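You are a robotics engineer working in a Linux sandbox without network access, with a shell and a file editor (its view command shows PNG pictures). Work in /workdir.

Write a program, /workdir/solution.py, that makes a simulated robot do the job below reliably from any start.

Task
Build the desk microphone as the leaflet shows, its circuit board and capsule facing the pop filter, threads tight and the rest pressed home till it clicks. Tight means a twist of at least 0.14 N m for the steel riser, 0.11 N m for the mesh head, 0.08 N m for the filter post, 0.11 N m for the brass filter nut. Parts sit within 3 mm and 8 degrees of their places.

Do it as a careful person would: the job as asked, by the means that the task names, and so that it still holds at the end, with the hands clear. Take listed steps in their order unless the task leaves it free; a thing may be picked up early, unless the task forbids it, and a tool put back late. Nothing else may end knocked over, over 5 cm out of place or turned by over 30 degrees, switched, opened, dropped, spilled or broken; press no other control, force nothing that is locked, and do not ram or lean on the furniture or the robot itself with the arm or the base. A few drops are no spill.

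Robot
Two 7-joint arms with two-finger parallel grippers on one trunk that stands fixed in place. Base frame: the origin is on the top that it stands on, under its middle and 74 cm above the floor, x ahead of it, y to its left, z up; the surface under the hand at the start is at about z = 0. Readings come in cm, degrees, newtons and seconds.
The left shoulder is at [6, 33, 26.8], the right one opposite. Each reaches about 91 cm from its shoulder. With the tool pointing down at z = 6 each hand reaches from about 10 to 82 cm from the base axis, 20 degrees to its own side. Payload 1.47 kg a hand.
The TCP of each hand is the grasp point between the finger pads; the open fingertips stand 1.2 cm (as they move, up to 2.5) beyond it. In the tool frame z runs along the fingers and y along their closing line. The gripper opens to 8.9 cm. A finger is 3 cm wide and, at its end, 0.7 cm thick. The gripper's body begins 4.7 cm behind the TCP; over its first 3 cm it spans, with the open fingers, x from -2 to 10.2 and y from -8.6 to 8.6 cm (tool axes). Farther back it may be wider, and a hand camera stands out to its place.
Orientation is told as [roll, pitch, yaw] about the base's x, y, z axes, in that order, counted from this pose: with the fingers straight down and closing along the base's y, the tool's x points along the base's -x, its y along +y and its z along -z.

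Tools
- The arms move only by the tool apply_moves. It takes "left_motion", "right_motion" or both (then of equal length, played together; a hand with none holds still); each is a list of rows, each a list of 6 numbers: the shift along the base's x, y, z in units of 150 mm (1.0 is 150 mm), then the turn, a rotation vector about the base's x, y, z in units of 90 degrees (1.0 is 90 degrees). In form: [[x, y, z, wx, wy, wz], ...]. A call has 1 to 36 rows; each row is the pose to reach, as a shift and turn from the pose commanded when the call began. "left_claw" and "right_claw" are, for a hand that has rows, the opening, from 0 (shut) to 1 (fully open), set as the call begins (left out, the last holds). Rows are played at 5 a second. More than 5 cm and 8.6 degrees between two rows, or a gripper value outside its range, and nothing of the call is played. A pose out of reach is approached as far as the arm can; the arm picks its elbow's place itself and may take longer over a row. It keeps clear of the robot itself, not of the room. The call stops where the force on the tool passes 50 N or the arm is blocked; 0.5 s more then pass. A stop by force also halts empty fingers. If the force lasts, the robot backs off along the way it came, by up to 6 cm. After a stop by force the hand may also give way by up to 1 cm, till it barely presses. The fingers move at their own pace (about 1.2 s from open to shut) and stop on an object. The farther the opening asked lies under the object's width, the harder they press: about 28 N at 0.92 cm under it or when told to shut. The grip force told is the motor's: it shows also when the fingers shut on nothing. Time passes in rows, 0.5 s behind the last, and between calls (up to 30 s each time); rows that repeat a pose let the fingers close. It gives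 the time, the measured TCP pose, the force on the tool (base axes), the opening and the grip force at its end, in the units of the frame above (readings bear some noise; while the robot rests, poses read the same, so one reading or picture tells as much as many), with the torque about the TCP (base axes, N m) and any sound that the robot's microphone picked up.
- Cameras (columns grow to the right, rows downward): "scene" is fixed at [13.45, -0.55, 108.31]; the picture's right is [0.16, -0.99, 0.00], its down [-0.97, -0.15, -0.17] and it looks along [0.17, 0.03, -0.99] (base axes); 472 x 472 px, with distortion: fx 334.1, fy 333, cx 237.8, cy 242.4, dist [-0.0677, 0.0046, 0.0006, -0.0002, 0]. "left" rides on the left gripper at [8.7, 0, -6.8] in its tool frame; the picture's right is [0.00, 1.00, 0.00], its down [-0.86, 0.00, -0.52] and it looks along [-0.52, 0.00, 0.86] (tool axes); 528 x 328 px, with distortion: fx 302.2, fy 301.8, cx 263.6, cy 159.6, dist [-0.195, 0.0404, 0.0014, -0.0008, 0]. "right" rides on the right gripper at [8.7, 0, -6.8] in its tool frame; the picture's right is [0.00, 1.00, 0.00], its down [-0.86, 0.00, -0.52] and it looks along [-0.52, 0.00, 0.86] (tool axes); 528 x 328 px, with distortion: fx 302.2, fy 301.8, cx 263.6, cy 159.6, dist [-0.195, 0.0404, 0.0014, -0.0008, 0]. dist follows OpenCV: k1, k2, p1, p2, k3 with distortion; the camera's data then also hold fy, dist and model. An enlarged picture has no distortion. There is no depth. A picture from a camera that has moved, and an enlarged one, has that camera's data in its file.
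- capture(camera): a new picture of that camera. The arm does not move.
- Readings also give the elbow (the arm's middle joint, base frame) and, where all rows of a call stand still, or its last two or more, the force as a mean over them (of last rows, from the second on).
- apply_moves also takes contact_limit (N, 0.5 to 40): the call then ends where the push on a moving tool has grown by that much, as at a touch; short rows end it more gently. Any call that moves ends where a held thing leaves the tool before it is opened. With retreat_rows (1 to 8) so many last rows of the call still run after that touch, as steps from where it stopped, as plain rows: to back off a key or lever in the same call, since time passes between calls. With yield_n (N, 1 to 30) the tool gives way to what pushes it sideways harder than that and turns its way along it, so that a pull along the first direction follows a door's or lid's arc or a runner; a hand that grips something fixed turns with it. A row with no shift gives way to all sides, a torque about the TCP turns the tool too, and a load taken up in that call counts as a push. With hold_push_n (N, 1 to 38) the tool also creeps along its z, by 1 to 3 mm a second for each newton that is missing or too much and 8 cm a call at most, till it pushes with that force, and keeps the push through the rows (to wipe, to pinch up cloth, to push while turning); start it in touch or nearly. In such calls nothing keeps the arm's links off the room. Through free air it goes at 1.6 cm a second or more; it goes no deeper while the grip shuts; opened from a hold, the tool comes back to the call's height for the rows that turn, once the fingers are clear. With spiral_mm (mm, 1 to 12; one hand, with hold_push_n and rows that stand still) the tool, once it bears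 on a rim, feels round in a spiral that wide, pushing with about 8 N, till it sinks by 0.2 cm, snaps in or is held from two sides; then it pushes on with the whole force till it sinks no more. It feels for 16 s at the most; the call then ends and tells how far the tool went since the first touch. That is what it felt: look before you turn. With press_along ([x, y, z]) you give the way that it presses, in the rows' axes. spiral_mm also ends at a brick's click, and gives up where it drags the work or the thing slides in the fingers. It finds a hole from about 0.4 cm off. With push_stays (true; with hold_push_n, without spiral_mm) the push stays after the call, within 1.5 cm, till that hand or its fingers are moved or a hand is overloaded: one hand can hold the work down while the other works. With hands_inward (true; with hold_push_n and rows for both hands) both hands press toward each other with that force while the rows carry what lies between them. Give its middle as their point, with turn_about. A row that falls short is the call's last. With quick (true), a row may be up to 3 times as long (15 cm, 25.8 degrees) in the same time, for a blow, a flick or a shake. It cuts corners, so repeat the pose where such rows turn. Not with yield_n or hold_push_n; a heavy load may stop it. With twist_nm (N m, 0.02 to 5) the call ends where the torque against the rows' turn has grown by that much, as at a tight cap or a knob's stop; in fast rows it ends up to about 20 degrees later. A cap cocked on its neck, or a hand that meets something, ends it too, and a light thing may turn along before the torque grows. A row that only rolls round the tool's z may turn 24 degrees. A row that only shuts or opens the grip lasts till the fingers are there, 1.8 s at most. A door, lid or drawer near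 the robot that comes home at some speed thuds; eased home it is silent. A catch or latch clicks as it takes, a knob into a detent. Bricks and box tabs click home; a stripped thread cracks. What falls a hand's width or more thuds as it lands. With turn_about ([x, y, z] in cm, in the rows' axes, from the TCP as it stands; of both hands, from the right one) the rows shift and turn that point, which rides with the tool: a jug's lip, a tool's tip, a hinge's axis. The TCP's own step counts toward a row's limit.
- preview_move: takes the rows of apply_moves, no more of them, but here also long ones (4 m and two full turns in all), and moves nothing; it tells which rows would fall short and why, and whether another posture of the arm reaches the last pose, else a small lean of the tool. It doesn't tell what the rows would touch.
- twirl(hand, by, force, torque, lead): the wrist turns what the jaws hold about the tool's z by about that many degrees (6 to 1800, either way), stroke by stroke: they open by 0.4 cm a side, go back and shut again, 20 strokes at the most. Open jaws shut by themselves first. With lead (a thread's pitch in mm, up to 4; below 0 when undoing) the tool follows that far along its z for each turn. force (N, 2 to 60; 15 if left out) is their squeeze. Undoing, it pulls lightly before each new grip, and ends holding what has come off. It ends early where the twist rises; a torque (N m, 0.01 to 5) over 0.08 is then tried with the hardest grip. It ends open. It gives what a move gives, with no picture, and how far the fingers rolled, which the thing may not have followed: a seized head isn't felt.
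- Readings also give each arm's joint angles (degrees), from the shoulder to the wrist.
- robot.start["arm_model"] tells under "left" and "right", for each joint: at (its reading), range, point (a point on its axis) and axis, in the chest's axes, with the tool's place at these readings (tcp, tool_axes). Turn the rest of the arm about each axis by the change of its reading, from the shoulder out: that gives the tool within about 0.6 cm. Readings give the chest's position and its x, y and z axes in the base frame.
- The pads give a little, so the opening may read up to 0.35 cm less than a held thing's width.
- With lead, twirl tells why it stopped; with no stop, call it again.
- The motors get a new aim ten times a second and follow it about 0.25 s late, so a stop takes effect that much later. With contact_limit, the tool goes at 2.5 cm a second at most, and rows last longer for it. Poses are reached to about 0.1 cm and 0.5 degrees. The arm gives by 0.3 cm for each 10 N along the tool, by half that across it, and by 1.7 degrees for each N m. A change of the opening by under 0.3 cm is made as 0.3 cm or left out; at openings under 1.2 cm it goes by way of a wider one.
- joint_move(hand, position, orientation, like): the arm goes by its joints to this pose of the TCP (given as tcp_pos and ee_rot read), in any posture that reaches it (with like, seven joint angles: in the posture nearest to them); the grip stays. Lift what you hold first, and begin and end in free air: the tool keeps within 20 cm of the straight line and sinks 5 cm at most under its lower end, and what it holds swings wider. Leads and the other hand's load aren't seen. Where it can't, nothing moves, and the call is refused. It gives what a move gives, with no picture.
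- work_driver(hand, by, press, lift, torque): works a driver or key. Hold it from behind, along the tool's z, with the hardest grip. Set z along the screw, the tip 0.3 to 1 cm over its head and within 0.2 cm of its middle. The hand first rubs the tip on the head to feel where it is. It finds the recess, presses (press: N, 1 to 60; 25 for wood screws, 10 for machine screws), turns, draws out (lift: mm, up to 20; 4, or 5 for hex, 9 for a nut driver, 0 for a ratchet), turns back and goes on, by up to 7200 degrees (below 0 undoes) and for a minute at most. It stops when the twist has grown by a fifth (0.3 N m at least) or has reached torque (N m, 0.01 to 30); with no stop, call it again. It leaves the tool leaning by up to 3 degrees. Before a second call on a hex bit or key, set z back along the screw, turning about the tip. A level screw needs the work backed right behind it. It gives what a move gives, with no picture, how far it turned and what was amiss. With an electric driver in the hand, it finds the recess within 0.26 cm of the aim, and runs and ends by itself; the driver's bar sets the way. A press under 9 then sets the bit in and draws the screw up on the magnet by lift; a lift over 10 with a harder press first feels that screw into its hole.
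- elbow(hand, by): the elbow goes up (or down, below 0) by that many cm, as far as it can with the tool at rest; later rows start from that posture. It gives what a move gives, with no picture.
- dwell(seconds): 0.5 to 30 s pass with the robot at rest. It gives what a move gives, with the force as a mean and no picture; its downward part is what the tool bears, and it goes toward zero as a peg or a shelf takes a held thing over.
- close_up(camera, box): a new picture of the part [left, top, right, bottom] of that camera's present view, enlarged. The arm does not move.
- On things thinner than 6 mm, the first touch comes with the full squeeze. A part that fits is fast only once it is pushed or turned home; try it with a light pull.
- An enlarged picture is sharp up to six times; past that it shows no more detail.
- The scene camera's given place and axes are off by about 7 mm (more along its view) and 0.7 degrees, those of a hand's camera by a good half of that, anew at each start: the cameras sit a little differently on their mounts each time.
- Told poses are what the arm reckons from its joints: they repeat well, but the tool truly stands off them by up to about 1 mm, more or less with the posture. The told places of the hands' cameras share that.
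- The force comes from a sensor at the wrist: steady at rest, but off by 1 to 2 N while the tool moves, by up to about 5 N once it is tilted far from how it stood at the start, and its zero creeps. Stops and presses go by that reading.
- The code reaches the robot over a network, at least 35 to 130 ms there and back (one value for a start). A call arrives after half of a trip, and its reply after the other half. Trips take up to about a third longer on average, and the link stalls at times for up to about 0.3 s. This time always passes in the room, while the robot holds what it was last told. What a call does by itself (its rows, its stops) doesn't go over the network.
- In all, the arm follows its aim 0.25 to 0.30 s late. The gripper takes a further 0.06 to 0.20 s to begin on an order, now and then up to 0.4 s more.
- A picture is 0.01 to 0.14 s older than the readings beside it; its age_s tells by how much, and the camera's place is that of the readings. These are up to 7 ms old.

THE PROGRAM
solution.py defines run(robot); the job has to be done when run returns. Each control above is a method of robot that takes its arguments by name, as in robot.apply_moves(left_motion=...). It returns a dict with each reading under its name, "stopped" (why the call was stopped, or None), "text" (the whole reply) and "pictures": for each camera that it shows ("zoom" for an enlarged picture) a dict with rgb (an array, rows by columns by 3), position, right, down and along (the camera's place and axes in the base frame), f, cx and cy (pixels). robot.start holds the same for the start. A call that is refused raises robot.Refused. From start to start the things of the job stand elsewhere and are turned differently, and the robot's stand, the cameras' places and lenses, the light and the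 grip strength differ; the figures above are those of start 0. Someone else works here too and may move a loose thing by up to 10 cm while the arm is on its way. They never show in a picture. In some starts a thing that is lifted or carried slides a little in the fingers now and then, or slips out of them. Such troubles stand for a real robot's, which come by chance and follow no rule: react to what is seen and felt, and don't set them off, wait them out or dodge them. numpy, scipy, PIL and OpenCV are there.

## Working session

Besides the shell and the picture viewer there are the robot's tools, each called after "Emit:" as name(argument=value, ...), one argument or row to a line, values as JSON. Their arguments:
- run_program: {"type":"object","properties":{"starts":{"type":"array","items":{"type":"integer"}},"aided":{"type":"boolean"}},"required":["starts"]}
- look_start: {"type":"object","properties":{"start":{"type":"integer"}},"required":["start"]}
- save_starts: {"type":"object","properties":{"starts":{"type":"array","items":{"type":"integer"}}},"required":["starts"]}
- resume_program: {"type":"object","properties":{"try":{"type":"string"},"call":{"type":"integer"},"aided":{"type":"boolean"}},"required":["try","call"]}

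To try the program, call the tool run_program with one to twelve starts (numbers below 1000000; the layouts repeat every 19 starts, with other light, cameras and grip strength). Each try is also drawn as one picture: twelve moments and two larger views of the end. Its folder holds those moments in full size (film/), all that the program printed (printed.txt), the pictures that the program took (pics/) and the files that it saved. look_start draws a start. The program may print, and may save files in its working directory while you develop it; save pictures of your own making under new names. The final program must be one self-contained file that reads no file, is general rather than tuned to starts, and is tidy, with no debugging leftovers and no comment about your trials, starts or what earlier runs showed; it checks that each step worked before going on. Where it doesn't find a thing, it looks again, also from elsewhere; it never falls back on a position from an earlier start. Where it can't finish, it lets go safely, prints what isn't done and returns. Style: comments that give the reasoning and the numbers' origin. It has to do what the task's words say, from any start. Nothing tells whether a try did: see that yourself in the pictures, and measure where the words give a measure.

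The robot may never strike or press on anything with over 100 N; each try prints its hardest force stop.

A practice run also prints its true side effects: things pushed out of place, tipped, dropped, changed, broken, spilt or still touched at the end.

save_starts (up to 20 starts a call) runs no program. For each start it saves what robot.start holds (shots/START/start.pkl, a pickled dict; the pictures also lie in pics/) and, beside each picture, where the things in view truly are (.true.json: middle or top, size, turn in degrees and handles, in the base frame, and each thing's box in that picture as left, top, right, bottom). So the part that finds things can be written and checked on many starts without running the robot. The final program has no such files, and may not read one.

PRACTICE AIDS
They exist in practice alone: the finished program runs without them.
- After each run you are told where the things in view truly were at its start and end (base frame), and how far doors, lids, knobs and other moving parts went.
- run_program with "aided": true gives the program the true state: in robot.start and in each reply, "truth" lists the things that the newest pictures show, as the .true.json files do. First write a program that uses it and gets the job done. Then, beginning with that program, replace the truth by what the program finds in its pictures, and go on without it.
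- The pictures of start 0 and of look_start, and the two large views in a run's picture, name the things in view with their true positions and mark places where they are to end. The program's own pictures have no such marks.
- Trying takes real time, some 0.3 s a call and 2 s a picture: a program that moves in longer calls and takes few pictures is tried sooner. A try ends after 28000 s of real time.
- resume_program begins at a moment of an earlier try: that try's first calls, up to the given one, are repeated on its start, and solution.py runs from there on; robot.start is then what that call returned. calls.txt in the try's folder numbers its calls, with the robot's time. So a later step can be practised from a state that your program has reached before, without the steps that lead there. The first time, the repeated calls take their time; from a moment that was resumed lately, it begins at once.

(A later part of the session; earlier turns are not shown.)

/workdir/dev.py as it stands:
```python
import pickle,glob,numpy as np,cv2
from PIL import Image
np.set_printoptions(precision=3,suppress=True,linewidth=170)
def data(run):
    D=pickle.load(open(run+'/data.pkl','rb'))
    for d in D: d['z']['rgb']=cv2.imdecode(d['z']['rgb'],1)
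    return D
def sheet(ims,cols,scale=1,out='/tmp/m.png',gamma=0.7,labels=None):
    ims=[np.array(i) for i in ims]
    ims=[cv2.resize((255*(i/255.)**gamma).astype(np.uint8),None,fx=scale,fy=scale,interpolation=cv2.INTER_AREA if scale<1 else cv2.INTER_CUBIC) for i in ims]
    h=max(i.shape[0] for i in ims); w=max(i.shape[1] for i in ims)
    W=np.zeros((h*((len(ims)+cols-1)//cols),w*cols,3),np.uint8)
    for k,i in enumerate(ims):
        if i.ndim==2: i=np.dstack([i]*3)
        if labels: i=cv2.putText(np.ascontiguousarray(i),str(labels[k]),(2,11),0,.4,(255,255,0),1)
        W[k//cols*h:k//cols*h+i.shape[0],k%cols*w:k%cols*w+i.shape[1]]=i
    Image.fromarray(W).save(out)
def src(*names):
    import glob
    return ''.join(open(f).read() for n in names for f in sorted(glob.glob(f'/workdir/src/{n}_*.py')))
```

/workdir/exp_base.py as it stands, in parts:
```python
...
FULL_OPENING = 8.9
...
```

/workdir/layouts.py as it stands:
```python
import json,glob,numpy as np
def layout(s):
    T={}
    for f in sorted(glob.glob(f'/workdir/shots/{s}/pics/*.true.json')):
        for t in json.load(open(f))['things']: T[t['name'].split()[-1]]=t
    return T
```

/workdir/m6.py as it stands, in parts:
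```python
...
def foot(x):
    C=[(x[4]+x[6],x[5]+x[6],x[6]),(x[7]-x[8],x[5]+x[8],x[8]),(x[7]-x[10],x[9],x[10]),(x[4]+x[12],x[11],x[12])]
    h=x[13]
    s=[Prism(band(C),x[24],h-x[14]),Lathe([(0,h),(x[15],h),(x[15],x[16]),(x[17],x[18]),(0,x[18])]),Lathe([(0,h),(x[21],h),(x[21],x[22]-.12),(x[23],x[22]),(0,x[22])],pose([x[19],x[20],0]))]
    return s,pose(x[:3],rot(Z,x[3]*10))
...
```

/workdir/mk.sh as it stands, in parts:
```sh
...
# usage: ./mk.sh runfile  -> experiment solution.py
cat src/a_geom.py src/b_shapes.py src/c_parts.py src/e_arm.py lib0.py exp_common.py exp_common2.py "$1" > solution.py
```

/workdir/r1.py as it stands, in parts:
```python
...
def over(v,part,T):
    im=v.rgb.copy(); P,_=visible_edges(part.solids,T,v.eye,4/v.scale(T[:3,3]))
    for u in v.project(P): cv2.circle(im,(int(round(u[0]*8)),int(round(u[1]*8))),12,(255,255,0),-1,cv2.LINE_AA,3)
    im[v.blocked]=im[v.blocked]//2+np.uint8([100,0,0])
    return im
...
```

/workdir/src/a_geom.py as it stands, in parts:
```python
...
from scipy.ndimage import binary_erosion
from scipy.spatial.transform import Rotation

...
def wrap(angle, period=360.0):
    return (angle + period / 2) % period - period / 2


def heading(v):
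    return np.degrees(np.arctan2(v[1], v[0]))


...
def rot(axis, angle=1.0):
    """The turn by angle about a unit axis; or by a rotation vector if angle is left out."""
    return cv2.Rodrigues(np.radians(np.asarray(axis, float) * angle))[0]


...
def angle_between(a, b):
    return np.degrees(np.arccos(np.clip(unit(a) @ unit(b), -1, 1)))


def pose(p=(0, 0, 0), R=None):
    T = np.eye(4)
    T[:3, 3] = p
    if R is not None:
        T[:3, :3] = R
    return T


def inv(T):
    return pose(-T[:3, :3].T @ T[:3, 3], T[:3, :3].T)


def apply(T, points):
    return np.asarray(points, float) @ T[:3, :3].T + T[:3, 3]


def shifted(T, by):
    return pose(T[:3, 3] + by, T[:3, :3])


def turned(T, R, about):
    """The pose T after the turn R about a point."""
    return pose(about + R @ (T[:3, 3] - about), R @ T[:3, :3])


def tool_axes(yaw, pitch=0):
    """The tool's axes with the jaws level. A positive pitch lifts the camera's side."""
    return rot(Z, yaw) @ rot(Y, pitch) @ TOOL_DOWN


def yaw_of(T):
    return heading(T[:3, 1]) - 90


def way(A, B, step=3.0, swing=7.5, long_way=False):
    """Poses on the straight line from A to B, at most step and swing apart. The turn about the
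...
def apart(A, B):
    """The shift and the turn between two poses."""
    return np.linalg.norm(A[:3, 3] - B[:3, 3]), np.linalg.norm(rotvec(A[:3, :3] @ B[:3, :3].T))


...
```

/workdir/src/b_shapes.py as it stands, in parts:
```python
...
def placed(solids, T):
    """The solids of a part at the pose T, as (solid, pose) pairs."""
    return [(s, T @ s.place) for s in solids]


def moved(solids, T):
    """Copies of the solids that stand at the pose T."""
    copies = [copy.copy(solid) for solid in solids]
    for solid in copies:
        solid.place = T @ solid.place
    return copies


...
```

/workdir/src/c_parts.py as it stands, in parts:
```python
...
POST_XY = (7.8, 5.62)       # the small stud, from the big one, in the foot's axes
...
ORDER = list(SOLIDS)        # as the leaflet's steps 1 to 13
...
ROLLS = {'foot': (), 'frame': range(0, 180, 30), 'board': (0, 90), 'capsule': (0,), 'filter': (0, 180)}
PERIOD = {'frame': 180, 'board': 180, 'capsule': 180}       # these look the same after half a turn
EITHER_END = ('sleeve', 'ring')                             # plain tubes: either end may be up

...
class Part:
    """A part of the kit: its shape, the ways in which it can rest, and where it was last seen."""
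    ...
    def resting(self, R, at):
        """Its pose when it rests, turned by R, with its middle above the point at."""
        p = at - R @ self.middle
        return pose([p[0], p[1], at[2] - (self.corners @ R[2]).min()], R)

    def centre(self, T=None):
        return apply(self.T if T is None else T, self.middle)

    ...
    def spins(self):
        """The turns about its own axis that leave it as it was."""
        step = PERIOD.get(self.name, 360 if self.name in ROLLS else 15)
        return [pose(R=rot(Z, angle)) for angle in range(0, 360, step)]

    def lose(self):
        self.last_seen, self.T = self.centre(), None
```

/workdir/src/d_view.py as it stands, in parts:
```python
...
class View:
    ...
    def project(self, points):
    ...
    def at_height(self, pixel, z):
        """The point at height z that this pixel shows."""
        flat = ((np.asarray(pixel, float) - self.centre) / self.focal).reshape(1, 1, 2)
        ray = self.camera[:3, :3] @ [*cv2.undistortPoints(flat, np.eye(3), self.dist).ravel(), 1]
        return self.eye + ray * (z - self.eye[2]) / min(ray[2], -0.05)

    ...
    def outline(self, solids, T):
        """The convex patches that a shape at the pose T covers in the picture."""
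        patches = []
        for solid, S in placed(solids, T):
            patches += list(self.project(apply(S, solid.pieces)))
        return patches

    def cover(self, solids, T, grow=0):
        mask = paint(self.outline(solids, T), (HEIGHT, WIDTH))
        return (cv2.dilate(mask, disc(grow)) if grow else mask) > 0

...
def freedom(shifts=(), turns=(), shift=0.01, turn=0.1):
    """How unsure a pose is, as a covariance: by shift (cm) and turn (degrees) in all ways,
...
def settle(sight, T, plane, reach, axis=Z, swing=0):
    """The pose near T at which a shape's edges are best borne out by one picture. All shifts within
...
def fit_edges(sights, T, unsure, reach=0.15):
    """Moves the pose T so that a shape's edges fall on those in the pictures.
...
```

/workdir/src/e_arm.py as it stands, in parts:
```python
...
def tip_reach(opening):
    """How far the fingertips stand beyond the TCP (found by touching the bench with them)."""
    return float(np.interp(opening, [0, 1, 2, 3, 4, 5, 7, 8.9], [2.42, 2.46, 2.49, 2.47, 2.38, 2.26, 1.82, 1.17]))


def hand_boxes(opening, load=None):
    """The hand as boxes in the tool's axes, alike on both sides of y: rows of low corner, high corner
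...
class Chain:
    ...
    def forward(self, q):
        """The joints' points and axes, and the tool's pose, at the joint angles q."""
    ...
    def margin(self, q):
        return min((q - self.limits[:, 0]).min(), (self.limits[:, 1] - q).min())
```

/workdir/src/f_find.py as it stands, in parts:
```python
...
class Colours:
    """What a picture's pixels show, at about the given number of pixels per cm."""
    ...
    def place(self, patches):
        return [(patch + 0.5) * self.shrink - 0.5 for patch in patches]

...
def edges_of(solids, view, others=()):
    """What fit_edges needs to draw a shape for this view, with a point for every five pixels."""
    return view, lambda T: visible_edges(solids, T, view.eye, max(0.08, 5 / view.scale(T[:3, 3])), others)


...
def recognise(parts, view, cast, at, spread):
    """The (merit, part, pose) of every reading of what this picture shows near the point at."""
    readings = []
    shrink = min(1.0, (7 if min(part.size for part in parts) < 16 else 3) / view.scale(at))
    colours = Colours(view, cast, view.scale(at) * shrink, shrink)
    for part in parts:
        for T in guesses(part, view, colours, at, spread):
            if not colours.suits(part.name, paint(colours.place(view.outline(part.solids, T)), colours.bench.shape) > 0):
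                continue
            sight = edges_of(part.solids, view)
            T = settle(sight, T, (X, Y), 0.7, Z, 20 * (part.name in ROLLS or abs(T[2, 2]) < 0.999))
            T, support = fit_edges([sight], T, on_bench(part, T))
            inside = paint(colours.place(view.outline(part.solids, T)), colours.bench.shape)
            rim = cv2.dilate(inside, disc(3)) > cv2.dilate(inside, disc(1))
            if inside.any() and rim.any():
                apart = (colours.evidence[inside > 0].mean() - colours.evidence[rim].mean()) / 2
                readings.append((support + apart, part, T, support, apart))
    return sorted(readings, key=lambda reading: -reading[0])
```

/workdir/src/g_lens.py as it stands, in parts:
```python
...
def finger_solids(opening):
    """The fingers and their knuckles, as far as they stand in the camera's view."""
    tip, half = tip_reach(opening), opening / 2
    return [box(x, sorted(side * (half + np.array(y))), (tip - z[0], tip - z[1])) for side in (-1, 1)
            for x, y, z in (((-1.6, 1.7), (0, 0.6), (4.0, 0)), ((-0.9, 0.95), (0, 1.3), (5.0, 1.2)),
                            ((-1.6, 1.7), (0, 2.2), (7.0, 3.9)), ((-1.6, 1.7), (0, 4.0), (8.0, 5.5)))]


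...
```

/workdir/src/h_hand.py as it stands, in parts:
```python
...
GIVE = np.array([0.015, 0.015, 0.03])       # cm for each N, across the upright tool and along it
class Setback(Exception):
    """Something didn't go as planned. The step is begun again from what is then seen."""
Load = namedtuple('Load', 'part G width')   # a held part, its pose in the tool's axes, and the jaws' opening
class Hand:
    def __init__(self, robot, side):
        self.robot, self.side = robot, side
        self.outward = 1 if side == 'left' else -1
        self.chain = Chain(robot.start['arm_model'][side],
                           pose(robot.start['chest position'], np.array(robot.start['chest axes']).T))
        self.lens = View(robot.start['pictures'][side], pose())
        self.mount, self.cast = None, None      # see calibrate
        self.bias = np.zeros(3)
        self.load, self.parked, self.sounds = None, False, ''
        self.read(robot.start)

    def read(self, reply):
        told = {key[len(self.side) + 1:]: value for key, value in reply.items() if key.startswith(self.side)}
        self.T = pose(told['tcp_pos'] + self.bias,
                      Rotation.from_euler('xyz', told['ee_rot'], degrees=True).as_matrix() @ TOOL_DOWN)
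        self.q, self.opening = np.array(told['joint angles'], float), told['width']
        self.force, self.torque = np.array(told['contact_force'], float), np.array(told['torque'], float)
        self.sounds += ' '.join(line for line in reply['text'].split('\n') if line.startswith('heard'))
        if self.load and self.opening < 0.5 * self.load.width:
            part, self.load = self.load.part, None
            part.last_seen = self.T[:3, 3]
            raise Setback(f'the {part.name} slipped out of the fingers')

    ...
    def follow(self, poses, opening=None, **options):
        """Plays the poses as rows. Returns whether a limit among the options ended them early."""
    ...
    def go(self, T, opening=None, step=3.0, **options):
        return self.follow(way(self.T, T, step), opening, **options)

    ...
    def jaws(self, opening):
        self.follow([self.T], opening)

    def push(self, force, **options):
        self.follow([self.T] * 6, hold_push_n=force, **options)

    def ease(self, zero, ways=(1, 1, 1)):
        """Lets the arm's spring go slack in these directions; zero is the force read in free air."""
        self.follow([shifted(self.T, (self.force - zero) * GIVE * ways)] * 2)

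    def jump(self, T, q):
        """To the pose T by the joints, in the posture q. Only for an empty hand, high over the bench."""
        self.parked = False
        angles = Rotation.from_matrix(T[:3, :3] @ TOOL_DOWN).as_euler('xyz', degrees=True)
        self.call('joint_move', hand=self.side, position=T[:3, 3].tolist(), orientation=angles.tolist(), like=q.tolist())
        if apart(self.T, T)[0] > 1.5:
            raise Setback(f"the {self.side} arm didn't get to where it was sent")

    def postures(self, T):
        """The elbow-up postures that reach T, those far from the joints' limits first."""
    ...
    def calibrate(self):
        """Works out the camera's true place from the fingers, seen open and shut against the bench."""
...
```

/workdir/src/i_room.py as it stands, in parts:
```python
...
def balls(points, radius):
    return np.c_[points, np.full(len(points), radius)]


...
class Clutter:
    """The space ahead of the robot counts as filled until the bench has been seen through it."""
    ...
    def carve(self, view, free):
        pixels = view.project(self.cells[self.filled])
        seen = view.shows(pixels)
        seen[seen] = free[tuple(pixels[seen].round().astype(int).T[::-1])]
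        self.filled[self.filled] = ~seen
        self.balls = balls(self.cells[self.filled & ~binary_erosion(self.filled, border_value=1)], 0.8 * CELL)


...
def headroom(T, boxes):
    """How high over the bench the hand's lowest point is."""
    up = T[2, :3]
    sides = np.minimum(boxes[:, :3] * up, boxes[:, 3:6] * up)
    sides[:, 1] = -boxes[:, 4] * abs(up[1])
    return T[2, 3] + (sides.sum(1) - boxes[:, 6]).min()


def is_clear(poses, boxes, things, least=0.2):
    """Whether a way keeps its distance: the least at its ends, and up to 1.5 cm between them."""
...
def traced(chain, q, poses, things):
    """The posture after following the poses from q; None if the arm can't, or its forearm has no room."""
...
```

```bash
cd /workdir && python3 - <<'E'
p='src/d_view.py'; s=open(p).read()
s=s.replace("""            patches += list(self.project(apply(S, solid.pieces)))
""","""            pieces = apply(S, solid.pieces)
            patches += list(self.project(pieces[((pieces - self.eye) @ self.camera[:3, 2]).min(1) > 0.5]))
""")
open(p,'w').write(s)
p='src/c_parts.py'; s=open(p).read()
s=s.replace("360 if self.name in ROLLS else 15)","360 if self.name in ROLLS else SPIN)")
s=s.replace("EITHER_END = (","SPIN = 10                                                   # round parts are tried in turns this far apart\nEITHER_END = (")
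open(p,'w').write(s)
p='src/f_find.py'; s=open(p).read()
s=s.replace("""                apart = (colours.evidence[inside > 0].mean() - colours.evidence[rim].mean()) / 2
                readings.append((support + apart, part, T, support, apart))""","""                contrast = (colours.evidence[inside > 0].mean() - colours.evidence[rim].mean()) / 2
                readings.append((support + contrast, part, T))""")
open(p,'w').write(s)
E
cat > src/j_bench.py <<'E'
# ======================================================================================
# The bench: what is known to stand where, and the looking that keeps this true.
# ======================================================================================
LEAST_MERIT = 0.65      # see recognise: a true reading scores 0.75 or more
LOOK_DOWN = 31.2        # the tool's pitch at which its camera looks straight down

# Camera places and tool yaws for the left hand; the right one mirrors them. The first three
# together show all of the bench; the others show it again with the fingers elsewhere.
LOOKOUTS = [((58, 20, 56), 180), ((42, 48, 56), 180), ((24, 20, 56), 0),
            ((44, 4, 48), 180), ((30, 52, 48), 0), ((56, 42, 48), 180), ((20, 4, 48), 0)]


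def thickness(mask):
    """For each pixel of a mask, its distance from the mask's border."""
    return cv2.distanceTransform(mask.astype(np.uint8), cv2.DIST_L2, 5)


def patches_of(mask):
    count, labels = cv2.connectedComponents(mask.astype(np.uint8))
    areas = np.bincount(labels.ravel())
    return (labels == k for k in range(1, count) if areas[k] > 20)


class Bench:
    def __init__(self, robot):
        self.hands = [Hand(robot, side) for side in ('left', 'right')]
        self.foot = Part('foot')
        self.loose = [Part(name) for name in ORDER[1:]]
        self.seats = {}         # the parts that are built in, with their poses in the foot's axes
        self.clutter = Clutter()

    def standing(self):
        return [part for part in [self.foot] + self.loose if part.T is not None]

    def missing(self):
        return [part for part in [self.foot] + self.loose if part.T is None]

    def built_in(self, part, seat):
        self.loose.remove(part)
        self.seats[part] = seat
        self.foot.solids = self.foot.solids + moved(part.solids, seat)

    def things(self, hand, without=()):
        """What this hand has to keep clear of while the other one is parked."""
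        places = [(part, part.T) for part in self.standing()]
        places += [(part, self.foot.T @ seat) for part, seat in self.seats.items() if self.foot.T is not None]
        found = [balls(apply(T, part.cloud), 0.15) for part, T in places if part not in without]
        for each in self.hands:
            found.append(rod(each.chain.shoulder * [1, 1, 0], each.chain.shoulder, 6.5))
            if each is not hand:
                joints = each.chain.forward(each.rest[1])[0]
                found += [rod(joints[1], joints[3], 8), rod(joints[3], joints[6], 8)]
        return np.vstack(found + [MAST, self.clutter.balls])

    # ---- moves of an empty hand
    def way_up(self, T, boxes, things):
        """The way from T to a height and place where the hand may swing freely, and whether it is clear."""
        tall = things[things[:, 2] > HIGH - 6]
        for share in (0, 0.2, 0.4, 0.6, 0.8):
            p = T[:3, 3] + share * ([38, 0, 0] - T[:3, 3])
            if (np.linalg.norm(tall[:, :2] - p[:2], axis=1) - tall[:, 3]).min() > 14:      # the camera's swing
                break
        top = pose([p[0], p[1], max(HIGH, T[2, 3])], tool_axes(yaw_of(T)))
        for straight in (0, 8, 16):
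            bend = shifted(T, Z * min(straight, top[2, 3] - T[2, 3]))
            poses = way(T, bend) + way(bend, top)
            if is_clear([T] + poses, boxes, things):
                return poses, True
        return poses, False

    def withdraw(self, hand):
        if hand.height < HIGH - 1:
            hand.follow(self.way_up(hand.T, hand_boxes(hand.opening), self.things(hand))[0])

    def park(self, hand):
        if not hand.parked:
            self.withdraw(hand)
            hand.jump(*hand.rest)
            hand.parked = True

    def ready(self, hand):
        """Parks the other hand, and lifts this one to where it may swing."""
        for other in self.hands:
            if other is not hand:
                self.park(other)
        self.withdraw(hand)

    # ---- looking
    def survey(self):
        """Both cameras are calibrated and look the whole bench over."""
        for hand in self.hands:
            hand.rise(max(0, HIGH + 4 - hand.height))
        for hand in self.hands:
            calibrated = False
            for lookout in LOOKOUTS[:3]:
                self.go_to_lookout(hand, *lookout)
                calibrated = calibrated or hand.calibrate()
                self.look(hand)

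    def search(self):
        """Looks for what is missing, first near where it was last seen, then everywhere and more closely."""
        for eager in (False, True):
            left = [(hand, *lookout) for hand in self.hands for lookout in (LOOKOUTS if eager else LOOKOUTS[:4])]
            while left and self.missing():
                near = next((part.last_seen for part in self.missing() if part.last_seen is not None), 40 * X)
                left.sort(key=lambda item: np.linalg.norm((np.multiply(item[1], [1, item[0].outward, 1]) - near)[:2]))
                hand = left[0][0]
                self.go_to_lookout(*left.pop(0))
                self.look(hand, eager)

    def go_to_lookout(self, hand, place, yaw):
        R = tool_axes(yaw, LOOK_DOWN)
        T = pose(np.multiply(place, [1, hand.outward, 1]) - R @ TOLD_MOUNT[:3, 3], R)
        self.ready(hand)
        hand.jump(T, hand.postures(T)[0])
        if hand.opening < FULL_OPENING - 0.5:
            hand.jaws(FULL_OPENING)

    def look(self, hand, eager=False):
        """Checks the known parts in a wide picture, and examines whatever else stands on the bench."""
        view = hand.view()
        scale = view.scale(view.at_height(view.centre, 0))
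        colours = Colours(view, hand.cast, scale)
        for part in self.standing():
            core = thickness(view.cover(part.solids, part.T)) > 0.45 * scale
            if colours.bench[core].sum() > 0.15 * core.sum():
                part.lose()
        examined = np.zeros_like(view.blocked)
        while True:
            known = np.any([view.cover(part.solids, part.T, 0.6 * scale) for part in self.standing()] + [0 * examined], 0)
            blob, parts = self.next_blob(view, colours, scale, known, examined, eager)
            if blob is None:
                break
            rows, columns = np.nonzero(blob)
            low, high = np.array([columns.min(), rows.min()]), np.array([columns.max(), rows.max()])
            outline = [view.at_height(pixel, 0) for pixel in (low, high, (low[0], high[1]), (high[0], low[1]))]
            spread = np.clip(max(high - low) / scale / 2 - 1.5, 1.0, 4.0)
            found = self.identify(hand, parts, outline, view.at_height((low + high) / 2, 0), spread)
            taken = view.cover(found.solids, found.T, 1.2 * scale) if found else blob
            examined |= taken if (taken & blob & ~examined).any() else blob
        # Small patches amid the bench are parts and their shadows; they hide no clutter.
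        free = colours.bench | known
        for patch in patches_of(~free & ~view.blocked):
            if patch.sum() < 60 * scale ** 2 and not (patch[[0, -1]].any() or patch[:, [0, -1]].any()):
                free |= patch
        self.clutter.carve(view, thickness(free | view.blocked) > 0.4 * scale)

    def next_blob(self, view, colours, scale, known, examined, eager):
        """The unexplained patch that is most likely a part, and the parts that it could be."""
        unknown = ~(colours.bench | view.blocked | known)
        core = thickness(unknown) > 3.6 * scale        # only the foot is thicker than 7 cm
        best = 0.25 if eager else 0.75, None, None
        if self.foot.T is None:
            for patch in patches_of(core & ~examined):
                if 12 < patch.sum() / scale ** 2 < 120 and self.in_reach(view, patch):
                    return thickness(~patch) < 3.6 * scale, [self.foot]
        whole = thickness(np.pad(~view.blocked, 1))[1:-1, 1:-1] > 2
        for patch in patches_of(unknown & ~examined & (thickness(~core) > 4.2 * scale)):
            if 1.2 < patch.sum() / scale ** 2 < 110 and (colours.evidence[patch] > 0.9).sum() > 0.3 * scale ** 2 \
                    and (eager or whole[patch].all()) and self.in_reach(view, patch):
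                around = thickness(~patch)
                alone = (colours.bench | known)[(around > 0.3 * scale) & (around < 1.0 * scale)].mean()
                best = max(best, (alone, patch, self.loose), key=lambda item: item[0])
        return best[1:] if self.loose else (None, None)

    def in_reach(self, view, patch):
        p = view.at_height(np.argwhere(patch).mean(0)[::-1], 0)
        return 0 < p[0] < 76 and abs(p[1]) < 72 and all(np.linalg.norm((p - hand.chain.shoulder)[:2]) > 7 for hand in self.hands)

    def identify(self, hand, parts, outline, at, spread, expected=None):
        """Which of the parts stands within this outline, going by an enlarged picture; its pose is noted."""
        view = hand.view(outline, 1.8)
        for other in self.standing():
            if other is not expected:
                view.blocked |= view.cover(other.solids, other.T, 0.15 * view.scale(at))
        for merit, part, T in recognise(parts, view, hand.cast, at, spread):
            if merit > LEAST_MERIT and (part.T is None or part is expected or merit > part.merit - 0.1):
                part.T, part.merit = T, merit
                return part
        return None

    def inspect(self, hand, part):
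        """Measures a part from close by, just before it is taken."""
        self.look(hand)
        if part.T is not None:
            at = hand.T @ hand.mount[:, 3]
            at = part.centre() + (part.centre() - at[:3]) * part.centre()[2] / (at[2] - part.centre()[2])
            if self.identify(hand, self.loose, apply(part.T, part.corners), at, 1.2, part) is not part:
                part.lose()
        if part.T is None:
            raise Setback(f"the {part.name} isn't where it was")


E
python3 - <<'E'
p='/workdir/src/h_hand.py'; s=open(p).read()
s=s.replace("""        self.read(robot.start)

""","""        self.read(robot.start)
        T = pose([16, 58 * self.outward, HIGH + 2], tool_axes(120 * self.outward))
        self.rest = T, self.postures(T)[0]      # parked: swung out to the side, off the other arm's ways

""",1)
open(p,'w').write(s)
E
cat > src/k_plan.py <<'E'
# ======================================================================================
# The leaflet's steps, and how each part is held and carried.
# ======================================================================================
Loose = namedtuple('Loose', '')
Snap = namedtuple('Snap', 'opening top')                # fingertips this far apart press on it at this height
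Thread = namedtuple('Thread', 'turn stroke tight')      # degrees till it seats, the longest stroke, the task's twist

# Heights are those of the part's underside over the bench, and were felt with the part in the hand.
#   home: built in;  sits: gone in, before it is pressed or screwed;  rim: the top of what it goes onto;
#   sight: from here the camera sees that top under the part;
#   width: of the part between the jaws;  tips: the fingertips' height over its underside.
Step = namedtuple('Step', 'xy home sits rim sight width tips finish')
MAIN = (0, 0)
STEPS = {
    'riser': Step(MAIN, 1.6, 2.3, 2.7, 5.3, 2.2, 1.5, Thread(1040, 150, 0.14)),
    'mount': Step(MAIN, 5.62, 5.75, 6.6, 10.8, 5.76, 0.3, Snap(3.9, 2.49)),
    'frame': Step(MAIN, 7.27, 7.38, 8.11, 13.6, 3.2, 3.0, Snap(2.2, 6.6)),
    'board': Step(MAIN, 9.77, 9.77, 13.87, 16.9, 1.6, 0.2, Loose()),
    'sleeve': Step(MAIN, 9.27, 9.27, 13.87, 18.9, 4.04, 2.5, Loose()),
    'deck': Step(MAIN, 13.87, 14.0, 14.27, 19.3, 3.28, 0.85, Snap(1.4, 2.0)),
    'capsule': Step(MAIN, 15.87, 16.0, 16.67, 19.7, 0.9, 1.3, Snap(0, 3.82)),
    'ring': Step(MAIN, 14.57, 14.57, 19.7, 21.2, 4.16, 0.12, Loose()),
    'head': Step(MAIN, 15.17, 15.5, 19.7, 22.2, 4.0, 2.5, Thread(1040, 150, 0.11)),
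    'post': Step(POST_XY, 1.6, 1.9, 2.4, 6.8, 1.35, 9.9, Thread(890, 150, 0.08)),
    'filter': Step(POST_XY, 13.75, 13.75, 16.0, 21.5, 0.56, 3.9, Loose()),
    'nut': Step(POST_XY, 14.9, 15.4, 16.0, 18.7, 2.0, 0.55, Thread(2160, 70, 0.11)),
}

# Where a part that is out of upright is taken to be turned: a stretch of even width near its balance point.
WAISTS = {'riser': (0, 0, 2.6), 'mount': (0, 0, 0.9), 'frame': (0, 0, 1.25), 'board': (0, 0, 0.45),
          'sleeve': (0, 0, 2.5), 'deck': (0, 0, 1.2), 'capsule': (0, 0, 2.45), 'ring': (0, 0, 0.3),
          'head': (0, 0, 3.0), 'post': (0, 0, 5.0), 'filter': (0, -5.62, 4.38), 'nut': (0, 0, 0.9)}
STEEPEST = 66           # degrees of the tool's pitch on the bench; at 68 its cable guard touches
LEAST_SLACK = 0.8       # cm by which the jaws are at least wider than a part as they pass it

# A way to take a part: the tool's pose, the opening on the part, the part's axes when it is put down again.
Grip = namedtuple('Grip', 'T width R merit', defaults=(None, 0))


def hold_of(name):
    """The tool's pose in a part's axes when it is held from above to be built in. The jaws lie on the
    frame's rails, and on the faces of the board, the capsule and the filter (there near its balance point)."""
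    step = STEPS[name]
    return pose([0, -4.83 * (name == 'filter'), step.tips + tip_reach(step.width)],
                tool_axes(-90 * (name in ('board', 'capsule', 'filter'))))


def building_grips(part):
    return [Grip(part.T @ spin @ hold_of(part.name), STEPS[part.name].width) for spin in part.spins()]


def side_grip(part, point, R, turn=0):
    """The grip with the tool's axes R on this point of a part that is then pitched by turn; None if there is
    none. The point comes as far inside the pads as it can with the fingertips off the bench both times."""
    pitch = rot(R[:, 1], turn)
    after = part.resting(pitch @ part.T[:3, :3], np.zeros(3))
    aside, deep = (a.ravel() for a in np.mgrid[-1.3:1.31:0.1, 0.1:1.55:0.05])
    merit = np.minimum(np.minimum(deep, 1.55 - np.abs(aside)), 1.0) + 0.02 * (deep - np.abs(aside))
    for axes, height in ((R, point[2]), (pitch @ R, apply(after @ inv(part.T), point)[2])):
        merit[height - axes[2, 0] * aside + axes[2, 2] * deep - 1.55 * abs(axes[2, 0]) < 0.1] = 0
    best = merit.argmax()
    local = (apply(part.T, part.points) - point) @ R + [aside[best], 0, -deep[best]]
    across = local[(np.abs(local[:, 0]) < 1.55) & (local[:, 2] < 0) & (local[:, 2] > -4), 1]
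    if merit[best] < 0.1 or len(across) == 0 or np.ptp(across) > FULL_OPENING - LEAST_SLACK - 0.2:
        return None
    width = np.ptp(across)
    T = pose(point + R @ [-aside[best], across.min() + width / 2, deep[best] - tip_reach(width)], R)
    if gap(T, hand_boxes(width + LEAST_SLACK), balls(apply(part.T, part.cloud), 0)) < 0.1:
        return None
    return Grip(T, width, after[:3, :3], 3 * merit[best])


def turning_grips(part):
    """The hand leans toward the part's top as it takes it, and the other way as it puts it down upright.
    A part that is upside down gets as far as lying, and is then taken again."""
    tilt, grips = part.tilt(), []
    point = apply(part.T, WAISTS[part.name])
    point[2] += 0.25 * (point[2] < 0.8)         # the rim of a flat disc is held in its upper half
    tops = range(0, 360, 30) if tilt > 175 else [heading(part.T[:3, 2])]
    if part.name in EITHER_END:
        tops = [tops[0], tops[0] + 180]
    for top in tops:
        for lean in {min(max(round(tilt) - pitch, 0), 35) for pitch in (45, 60, STEEPEST)}:
            turn = min(tilt, lean + STEEPEST)
            grip = side_grip(part, point, tool_axes(top + 180, -lean), turn)
            if grip:
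                grips.append(grip._replace(merit=grip.merit - 0.05 * (tilt - turn) - 0.01 * (turn - lean)))
    return grips


def shifting_grips(part):
    """Any way to take a part just to put it down elsewhere: also by its ends, or with the hand leaning."""
    if part.tilt() < 5:
        step = STEPS[part.name]
        holds = [part.T @ spin @ hold_of(part.name) for spin in part.spins()[::3 if part.name not in ROLLS else 1]]
        places = [(T[:3, 3] * [1, 1, 0] + Z * min(step.tips + 0.9, part.height - 0.2), yaw_of(T) + half)
                  for T in holds for half in (0, 180)[:1 + (part.name == 'filter')]]
    else:
        waist, top = apply(part.T, WAISTS[part.name]), heading(part.T[:3, 2])
        places = [(waist, top), (waist, top + 180), (part.centre(), top + 90), (part.centre(), top - 90)]
    grips = [(side_grip(part, point, tool_axes(yaw, pitch)), abs(pitch) / 20 + (k > 1 and part.tilt() > 5))
             for k, (point, yaw) in enumerate(places) for pitch in (0, -20, 20, 40)]
    return [grip._replace(merit=-cost) for grip, cost in grips if grip]


def next_grips(part):
    return building_grips(part) if part.tilt() < 5 else turning_grips(part)


def seat_goals(bench, hand, load, grip):
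    """The ways to build the held part in, best first. Each is a list of the tool's poses: for sighting
    the target, at home, and along the stroke of a thread."""
    part, step = load.part, STEPS[load.part.name]
    beneath = [built for built in bench.seats if STEPS[built.name].xy == step.xy and built.name != 'filter']
    things = bench.things(hand, [part, bench.foot] + beneath)
    boxes = hand_boxes(step.width + 1.0)
    homes = [bench.foot.T @ pose([*step.xy, step.home]) @ spin @ inv(load.G) for spin in part.spins()]
    sights = [shifted(T, Z * (step.sight - step.home)) for T in homes]
    rooms = np.array([gap(T, boxes, things) for T in homes])
    longest = step.finish.stroke // SPIN if isinstance(step.finish, Thread) else 0
    options = []
    for k in np.flatnonzero(rooms > 0.3):
        if is_clear(way(sights[k], homes[k]), boxes, things):
            for steps in {longest, longest * 2 // 3, longest // 3}:
                stroke = np.arange(k, k - steps - 1, -1) % len(homes)       # clockwise, seen from above
                if rooms[stroke].min() > 0.3:
                    options.append((min(rooms[stroke].min(), 2.5) + 0.2 * steps, [sights[k]] + [homes[i] for i in stroke]))
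    return [poses for _, poses in sorted(options, key=lambda option: -option[0])]


def bench_goals(bench, hand, load, grip):
    """The ways to put the held part down, on free spots from which it can be taken further."""
    part, things = load.part, bench.things(hand, [load.part])
    low = things[things[:, 2] < 25]
    spots = np.mgrid[20:57:3.0, -45:46:3.0, 0:1].reshape(3, -1).T
    free = (cKDTree(low[low[:, 3] < 2, :2]).query(spots[:, :2])[0] - part.size / 2).clip(max=8)
    span = np.linalg.norm(spots[:, :2] - hand.chain.shoulder[:2], axis=1)
    cost = (0.05 * np.linalg.norm(spots - grip.T[:3, 3], axis=1) + 0.15 * (np.abs(span - 40) - 10).clip(min=0) - free
            + 0.3 * (16 - np.linalg.norm(spots - bench.foot.T[:3, 3], axis=1)).clip(min=0))
    boxes, tried = hand_boxes(load.width + 1.6), []
    for k in np.argsort(cost):
        if free[k] < 1.5 or len(tried) >= 12:
            break
        if any(np.linalg.norm(spots[k] - spot) < 6 for spot in tried):
            continue
        tried.append(spots[k])
        trial = copy.copy(part)
        rests = [part.resting(rot(Z, yaw) @ grip.R, spots[k]) for yaw in range(0, 360, 20)]
        # The wrist is in the middle of its range when the camera's side faces away from the shoulder.
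        outward = heading(spots[k] - hand.chain.shoulder) + 180
        for trial.T in sorted(rests, key=lambda S: abs(wrap(yaw_of(S @ inv(load.G)) - outward))):
            T = trial.T @ inv(load.G)
            if gap(T, boxes, things) > 1.0 and (angle_between(grip.R[:, 2], part.T[:3, 2]) > 20 or any(
                    gap(then.T, hand_boxes(then.width + 1.6), things) > 1.0 for then in next_grips(trial))):
                yield [shifted(T, 2.5 * Z), T]


def carry_way(bench, hand, q, start, load, goals, effort=40):
    """The lowest clear way from start to the first goal that has one, and that goal. The hand is upright
    while it travels. A low way is safe for a part that slips."""
    things = bench.things(hand, [load.part])
    boxes, shoulder = hand_boxes(load.width, load), hand.chain.shoulder
    for goal in goals:
        end = goal[0]
        yaw = wrap(yaw_of(end) - yaw_of(start))
        swing = wrap(heading(end[:3, 3] - shoulder) - heading(start[:3, 3] - shoulder))
        stroke = SPIN * (len(goal) - 2)
        for long_way in (False, True):
            wrist = q[6] + hand.outward * (yaw - 360 * np.sign(yaw) * long_way - swing - np.array([0, stroke]))
            if np.abs(wrist).max() > 180:
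                continue
            effort -= 1
            leaning = max(angle_between(T[:3, 2], -Z) for T in (start, end)) > 10
            for lift, bend in [(lift, 0) for lift in (4, 8, 13, 19, 26, 33)[leaning:]] + [(13, 12), (26, 12)]:
                A = shifted(start, Z * lift)
                B = shifted(end, Z * max(2, A[2, 3] - end[2, 3]))
                upright = [pose(T[:3, 3], tool_axes(yaw_of(T))) for T in (A, B)]
                across = way(*upright, long_way=long_way, step=3 - 1.2 * (bend > 0))
                across = [shifted(T, bend * np.sin(np.pi * (k + 1) / len(across)) * X) for k, T in enumerate(across)]
                poses = way(start, A, 1.5) + way(A, upright[0]) + across + way(upright[1], B) + way(B, end)
                if is_clear([start] + poses, boxes, things):
                    if traced(hand.chain, q, poses + goal[1:], things) is not None:
                        return poses, goal
                    if bend:
                        break
        if effort <= 0:
            break
    return None


Plan = namedtuple('Plan', 'hand grip opening descent q')


def plan_taking(bench, part, grips, goals, shunned=()):
    """The hand and the grip with which a part can be taken and brought to one of the goals; None if none can."""
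    def stretch(hand):
        return sum(abs(np.linalg.norm((p - hand.chain.shoulder)[:2]) - 38) for p in (part.centre(), bench.foot.T[:3, 3]))

    options = []
    for rank, hand in enumerate(sorted(bench.hands, key=stretch)):
        things = bench.things(hand, [part])
        for grip in grips:
            room = gap(grip.T, hand_boxes(grip.width + LEAST_SLACK), things)
            if room > 0.15 and not any(hand is other and max(apart(grip.T, T) / np.array([1, 25])) < 1 for other, T in shunned):
                for q in hand.postures(grip.T):
                    merit = min(room, 2.5) + grip.merit - 0.7 * rank - 0.004 * abs(q[6]) - 0.05 * max(0, 25 - hand.chain.margin(q))
                    options.append((merit, hand, things, grip, room, q))
    failures = dict.fromkeys(bench.hands, 0)
    for _, hand, things, grip, room, q in sorted(options, key=lambda option: -option[0]):
        opening = min(grip.width + np.clip(2 * room, LEAST_SLACK, 1.8), FULL_OPENING)
        # The part is looked at once more with the tool upright and the fingertips 2 cm over its top.
        top = apply(part.T, part.corners)[:, 2].max()
        eye = pose([*grip.T[:2, 3], max(grip.T[2, 3] + 7, top + 4.5)], tool_axes(yaw_of(grip.T)))
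        back = shifted(grip.T, Z * (eye[2, 3] - grip.T[2, 3]))
        rise = way(grip.T, back) + way(back, eye)
        higher, clear = bench.way_up(eye, hand_boxes(opening), things)
        if failures[hand] >= 4 or not clear or not is_clear([grip.T] + rise, hand_boxes(opening), things, 0.0):
            continue
        q_top = traced(hand.chain, q, rise + higher, things)
        load = Load(part, inv(grip.T) @ part.T, grip.width)
        if q_top is not None:
            if carry_way(bench, hand, q, grip.T, load, goals(bench, hand, load, grip), 12):
                return Plan(hand, grip, opening, ([eye] + higher)[::-1], q_top)
            failures[hand] += 1
    return None


E
sed -i 's/^from scipy.spatial.transform import Rotation/from scipy.spatial import cKDTree\nfrom scipy.spatial.transform import Rotation/' src/a_geom.py
```

```text
(no output)
```

```bash
cd /workdir && cat > src/l_work.py <<'E'
# ======================================================================================
# Taking, carrying and putting down.
# ======================================================================================
class Moved(Setback):
    """A thing isn't where the plan took it to be."""


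def take(bench, part, plan, grips):
    """Goes down to the part, looking at it from high and from close by, and shuts the jaws on it."""
    hand = plan.hand
    bench.ready(hand)
    hand.jump(plan.descent[0], plan.q)
    before = [(each, each.centre()) for each in bench.standing()]
    bench.look(hand)
    if any(each.T is None or np.linalg.norm(each.centre() - centre) > 1 for each, centre in before):
        raise Moved('something has been moved')
    hand.follow(plan.descent[1:] + plan.descent[-1:], plan.opening)
    bench.inspect(hand, part)
    grip = min(grips(part), key=lambda grip: sum(apart(grip.T, plan.grip.T) / np.array([1, 10])), default=None)
    if grip is None or max(apart(grip.T, plan.grip.T) / np.array([1.5, 15])) > 1 or abs(grip.width - plan.grip.width) > 0.4:
        raise Moved(f'the {part.name} lies otherwise than it seemed')
    over = shifted(grip.T, Z * (hand.height - grip.T[2, 3]))
    if not is_clear(way(over, grip.T), hand_boxes(hand.opening), bench.things(hand, [part]), -0.15):
        raise Moved(f'the {part.name} is too close to something')
    hand.go(over)
    if hand.go(grip.T, step=0.5, contact_limit=5) and hand.height > grip.T[2, 3] + 0.3:
        raise Setback(f'the hand met something on its way to the {part.name}')
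    G = inv(hand.T) @ part.T
    G[1, 3] = (inv(grip.T) @ part.T)[1, 3]      # the jaws centre it
    hand.jaws(0)
    if abs(hand.opening - grip.width) > 0.35:
        hand.jaws(plan.opening)
        raise Setback(f'the jaws missed the {part.name}')
    hand.load = Load(part, G, hand.opening)
    return grip


def carry(bench, hand, goals):
    found = carry_way(bench, hand, hand.q, hand.T, hand.load, goals)
    if found is None:
        raise Setback(f'there is no way to carry the {hand.load.part.name}')
    hand.follow(found[0] + found[0][-1:] * 2)
    return found[1]


def let_go(hand, slack):
    """Opens the jaws and lifts them off the part. Returns the pose in which it was left."""
    (part, G, width), hand.load = hand.load, None
    T = hand.T @ G
    hand.jaws(width + slack)
    hand.rise(apply(T, part.corners)[:, 2].max() + 1 - headroom(hand.T, hand_boxes(hand.opening)), step=1.0)
    return T


def put_down(bench, hand, grip):
    part = hand.load.part
    goal = carry(bench, hand, bench_goals(bench, hand, hand.load, grip))[-1]
    zero = hand.force
    for _ in range(3):      # the sensor's noise may end the way down early
        if not hand.go(shifted(goal, -0.8 * Z), step=0.12, contact_limit=2.5) or (hand.force - zero)[2] > 1.5:
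            break
    hand.ease(zero)
    part.T, part.merit = let_go(hand, 1.6), 0.0
    part.T = part.resting(grip.R if False else part.T[:3, :3], part.centre() * [1, 1, 0])


# ======================================================================================
# Building a part in.
# ======================================================================================
def measure_foot(bench, hand, held):
    """Measures the foot anew by its outline: it may have been moved, or have turned with a thread."""
    view, foot = hand.view(), bench.foot
    view.blocked |= view.cover(held.solids, hand.T @ hand.load.G, 6)
    sight = edges_of(foot.solids, view)
    T = settle(sight, foot.T, (X, Y), 1.5, Z, 6)
    T, support = fit_edges([sight], T, freedom([0.5 * X, 0.5 * Y], [3 * Z]))
    if support < 0.2:
        foot.lose()
        raise Moved("the foot isn't where it was")
    foot.T = T


def measure_held(hand):
    """Measures how the part sits in the fingers. They fix it along y, but it can slide and swivel between them."""
    part, G, width = hand.load
    view = hand.view(apply(hand.T @ G, part.corners), 1.0)
    view.blocked[:] = False
    sight = edges_of(part.solids, view, placed(finger_solids(hand.opening)[::4], hand.T))
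    x, y, z = hand.T[:3, :3].T
    T = settle(sight, hand.T @ G, (x, 0.3 * y), 0.6, y, 4)
    T, support = fit_edges([sight], T, freedom([0.3 * x, 0.1 * y, 0.05 * z], [2 * y]))
    hand.load = Load(part, inv(hand.T) @ T, width)
    return support


def measure_target(bench, hand, step):
    """Measures the top of what the part goes onto, and returns the foot's pose that goes with it."""
    foot, part = bench.foot, hand.load.part
    near = [np.linalg.norm(solid.place[:2, 3] - step.xy) < 1 and apply(solid.place, solid.corners())[:, 2].max() > step.rim - 5.6
            for solid in foot.solids]
    target = [solid for solid, chosen in zip(foot.solids[1:], near[1:]) if chosen]
    others = placed([solid for solid in foot.solids if solid not in target], foot.T)
    corners = np.vstack([apply(foot.T @ solid.place, solid.corners()) for solid in target])
    view = hand.view(corners[corners[:, 2] > step.rim - 5.6], 1.0)
    view.blocked |= view.cover(part.solids, hand.T @ hand.load.G, 4)
    sight = edges_of(target, view, others)
    T = settle(sight, foot.T, (X, Y), 0.6)
    return fit_edges([sight], T, freedom([0.3 * X, 0.3 * Y, 0.03 * Z], [2 * Z] * (part.name == 'board')))


def aim(bench, hand, step, goal):
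    """Brings the held part right over its seat, and returns the seat's pose."""
    part = hand.load.part
    spin = inv(bench.foot.T @ pose([*step.xy, step.home])) @ goal[1] @ hand.load.G
    measure_foot(bench, hand, part)
    measure_held(hand)
    T, support = measure_target(bench, hand, step)
    seat = T @ pose([*step.xy, step.home]) @ spin
    hand.follow(way(hand.T, shifted(seat, Z * (step.rim + 0.8 - step.home)) @ inv(hand.load.G), 1.0))
    return seat


def insert(hand, step):
    """Lowers the part till it sits. Where it stops short, it is pushed lightly, then felt round with."""
    def short():
        return (hand.T @ hand.load.G)[2, 3] - step.sits

    hand.follow([hand.T])
    zero = hand.force
    for _ in range(6):
        hand.rise(-short() - 0.4, step=0.15, contact_limit=3)
        before = short()
        hand.push(5)
        if short() < 0.15:
            hand.ease(zero, (1, 1, 0))
            return zero
        if short() > before - 0.2:
            hand.push(8, spiral_mm=3)
        hand.ease(zero)
    raise Setback(f"the {hand.load.part.name} doesn't go in")


def press(hand, seat, step):
    """Presses a part home with the fingertips, since it would slide through the jaws before it snaps."""
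    over = pose([*seat[:2, 3], step.home + step.finish.top + tip_reach(step.finish.opening) + 0.9], tool_axes(yaw_of(hand.T)))
    hand.follow(way(hand.T, over) + [over] * 6, step.finish.opening)
    zero = hand.force
    hand.rise(-1.3, step=0.12, contact_limit=3)
    for force in (8, 14, 20, 25, 30, 35):
        if 'snap' in hand.sounds:
            break
        hand.ease(zero, (1, 1, 0))      # the arm's give turns a part of the push sideways
        hand.push(force)
    hand.rise(2.5, step=0.5)
    return 'snap' in hand.sounds


def roll(hand, axis, by, step, opening=None, **options):
    """Turns the tool clockwise about the vertical through axis. Returns by how much it has."""
    start, count = hand.T, max(1, int(np.ceil(abs(by) / step)))
    poses = [turned(start, rot(Z, -by * k / count), axis) for k in range(opening is None, count + 1)]
    stopped = hand.follow(poses, opening, **options)
    return wrap(yaw_of(start) - yaw_of(hand.T) - by / 2) + by / 2, stopped


def screw(hand, seat, step, stroke, zero):
    """Screws the held part down, stroke by stroke, and tightens it. Returns the twist that it took."""
    axis, width, first = seat[:3, 3].copy(), hand.load.width, yaw_of(hand.T)
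    hand.load, total = None, 0.0

    def regrip():
        sunk = (step.sits - step.home) * min(1.0, total / step.finish.turn)
        start = pose([*axis[:2], step.sits - sunk + step.tips + tip_reach(width)], tool_axes(first))
        hand.follow([hand.T] * 2 + way(hand.T, start, swing=8) + [start], width + 1.0)
        slack = hand.force, hand.torque[2]
        hand.jaws(0)
        axis[:2] += ((hand.force - slack[0]) * GIVE)[:2]     # the jaws have found the true axis
        return slack[1]

    while total < 1.6 * step.finish.turn:
        by, stopped = roll(hand, axis, stroke, 8, hold_push_n=3, twist_nm=0.05)
        total += by
        slack = regrip()
        if stopped:
            break
    twist = 0
    for _ in range(20):
        roll(hand, axis, 3, 1.5)
        twist = hand.torque[2] - slack
        if twist > max(1.4 * step.finish.tight, 0.15):
            break
    hand.jaws(width + 1.0)
    hand.rise(hand.T[2, 3] * 0 + 7, step=1.0)
    return twist


def build_in(bench, hand, part):
    step = STEPS[part.name]
    goal = carry(bench, hand, seat_goals(bench, hand, hand.load, None))
    seat = aim(bench, hand, step, goal)
    hand.sounds = ''
    zero = insert(hand, step)
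    if isinstance(step.finish, Thread):
        screw(hand, seat, step, SPIN * (len(goal) - 2), zero)
    else:
        hand.ease(zero)
        let_go(hand, 1.0)
    if isinstance(step.finish, Snap):
        press(hand, seat, step)
    bench.built_in(part, pose([*step.xy, step.home]))


def advance(bench, part, shunned):
    """Does the next thing that the part needs: it is moved into the open, turned upright, or built in."""
    upright = part.tilt() < 5
    plan = plan_taking(bench, part, next_grips(part), seat_goals if upright else bench_goals, shunned)
    grips = next_grips
    if plan is None:
        grips, upright = shifting_grips, False
        plan = plan_taking(bench, part, grips(part), bench_goals, shunned)
    if plan is None:
        raise Setback(f'there is no way to take the {part.name}')
    grip = take(bench, part, plan, grips)
    if upright:
        build_in(bench, plan.hand, part)
    else:
        put_down(bench, plan.hand, grip)


def run(robot):
    bench = Bench(robot)
    bench.survey()
    for part in list(bench.loose):
        for _ in range(8):
            try:
                bench.search()
                advance(bench, part, [])
            except Setback as setback:
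                print(setback)
                for hand in bench.hands:
                    if hand.load:
                        return
            if part in bench.seats:
                break
        else:
            return
    for hand in bench.hands:
        bench.park(hand)
E
python3 - <<'E'
p='/workdir/src/h_hand.py'; s=open(p).read()
s=s.replace("            part.last_seen = self.T[:3, 3]\n","            part.T, part.last_seen = None, self.T[:3, 3]\n")
open(p,'w').write(s)
E
cat > plansim.py <<'E'
# offline planner test on true layouts (no vision, no physics)
from dev import *
from layouts import layout
import sys,time,types
exec(src(*'abcdefghijkl'))
def fake(s):
    st=pickle.load(open(f'shots/{s}/start.pkl','rb')); r=types.SimpleNamespace(start=st); b=Bench(r); L=layout(s)
    if s==1: L['nut']=dict(centre=[19,-13,.7],yaw=0,tilt=0)
    for P in [b.foot]+b.loose:
        t=L.get(P.name)
        if t is None: t=dict(centre=[45,-40,1],yaw=0,tilt=90*(P.name=='riser'))
        c=np.array([*t['centre'][:2],0.])
        if P.name=='foot': R=rot(Z,t['yaw']); P.T=pose(c-R@[1.9,1,0],R)
        else: P.T=P.resting(rot(Z,t['yaw']*(P.name in ROLLS or t['tilt']>0))@P.rests[1 if t['tilt'] else 0],c)
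    C=b.clutter; cells=C.cells; f=cells[...,0]>76
    for n in ('leaflet','station'):
        if n in L:
            t=L[n]; l=(cells-[*t['centre'][:2],0])@rot(Z,t['yaw']); m=(abs(l[...,0])<t['size'][0]/2)&(abs(l[...,1])<t['size'][1]/2)&(l[...,2]<t['size'][2])
            if n=='leaflet': m&=l[...,2]<(l[...,1]+t['size'][1]/2)*26.5/13+1
            f|=m
    C.filled=f; C.balls=balls(cells[f&~binary_erosion(f,border_value=1)],0.8*CELL)
    return b
if __name__=='__main__':
  for s in map(int,sys.argv[1:]):
    b=fake(s); out=[]; t00=time.time()
    for part in list(b.loose):
        for it in range(4):
            t0=time.time(); up=part.tilt()<5; kind='B' if up else 'T'
            plan=plan_taking(b,part,next_grips(part),seat_goals if up else bench_goals)
            if plan is None: kind='S'; plan=plan_taking(b,part,shifting_grips(part),bench_goals)
            if plan is None: out.append(f'{part.name}:FAIL({time.time()-t0:.0f}s)'); break
            h=plan.hand; load=Load(part,inv(plan.grip.T)@part.T,plan.grip.width)
            q=traced(h.chain,plan.q,plan.descent+way(plan.descent[-1],plan.grip.T),np.array([[0,0,99,0.]]))
            w=carry_way(b,h,q,plan.grip.T,load,(seat_goals if kind=='B' else bench_goals)(b,h,load,plan.grip))
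            if w is None: out.append(f'{part.name}:NOCARRY'); break
            dt=time.time()-t0
            out.append(f"{part.name[:3]}:{kind}{h.side[0]}"+(f"[{(len(w[1])-2)*SPIN}]" if len(w[1])>2 else '')+(f'({dt:.0f}s)' if dt>2 else ''))
            if kind=='B': break
            part.T=w[1][-1]@load.G
            if part.tilt()<5 and part.name not in ROLLS: part.T=pose(part.T[:3,3])
        st=STEPS[part.name]; b.built_in(part,pose([*st.xy,st.home]))
    print(s,' '.join(out),f'{time.time()-t00:.0f}s',flush=True)
E
(python3 plansim.py 0 1 2 3 4 5 6 7 8 & python3 plansim.py 9 10 11 12 13 14 15 16 17 18; wait) 2>&1 | tail -30
```

```text
Traceback (most recent call last):
  File "/workdir/plansim.py", line 29, in <module>
    plan=plan_taking(b,part,next_grips(part),seat_goals if up else bench_goals)
  File "<string>", line 1431, in plan_taking
  File "<string>", line 1383, in carry_way
TypeError: slice indices must be integers or None or have an __index__ method
Traceback (most recent call last):
  File "/workdir/plansim.py", line 29, in <module>
    plan=plan_taking(b,part,next_grips(part),seat_goals if up else bench_goals)
  File "<string>", line 1431, in plan_taking
  File "<string>", line 1383, in carry_way
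TypeError: slice indices must be integers or None or have an __index__ method
```

```bash
cd /workdir && sed -i 's/leaning = max(angle_between(T\[:3, 2\], -Z) for T in (start, end)) > 10/leaning = int(max(angle_between(T[:3, 2], -Z) for T in (start, end)) > 10)/' src/k_plan.py && export OMP_NUM_THREADS=1 && (python3 plansim.py 0 1 2 3 4 5 6 7 8 & python3 plansim.py 9 10 11 12 13 14 15 16 17 18; wait) 2>&1 | tail -30
```

```text
Still running in the background as job /tmp/bash_jobs.1000/8d618e9ee714 (pid 4127).
```

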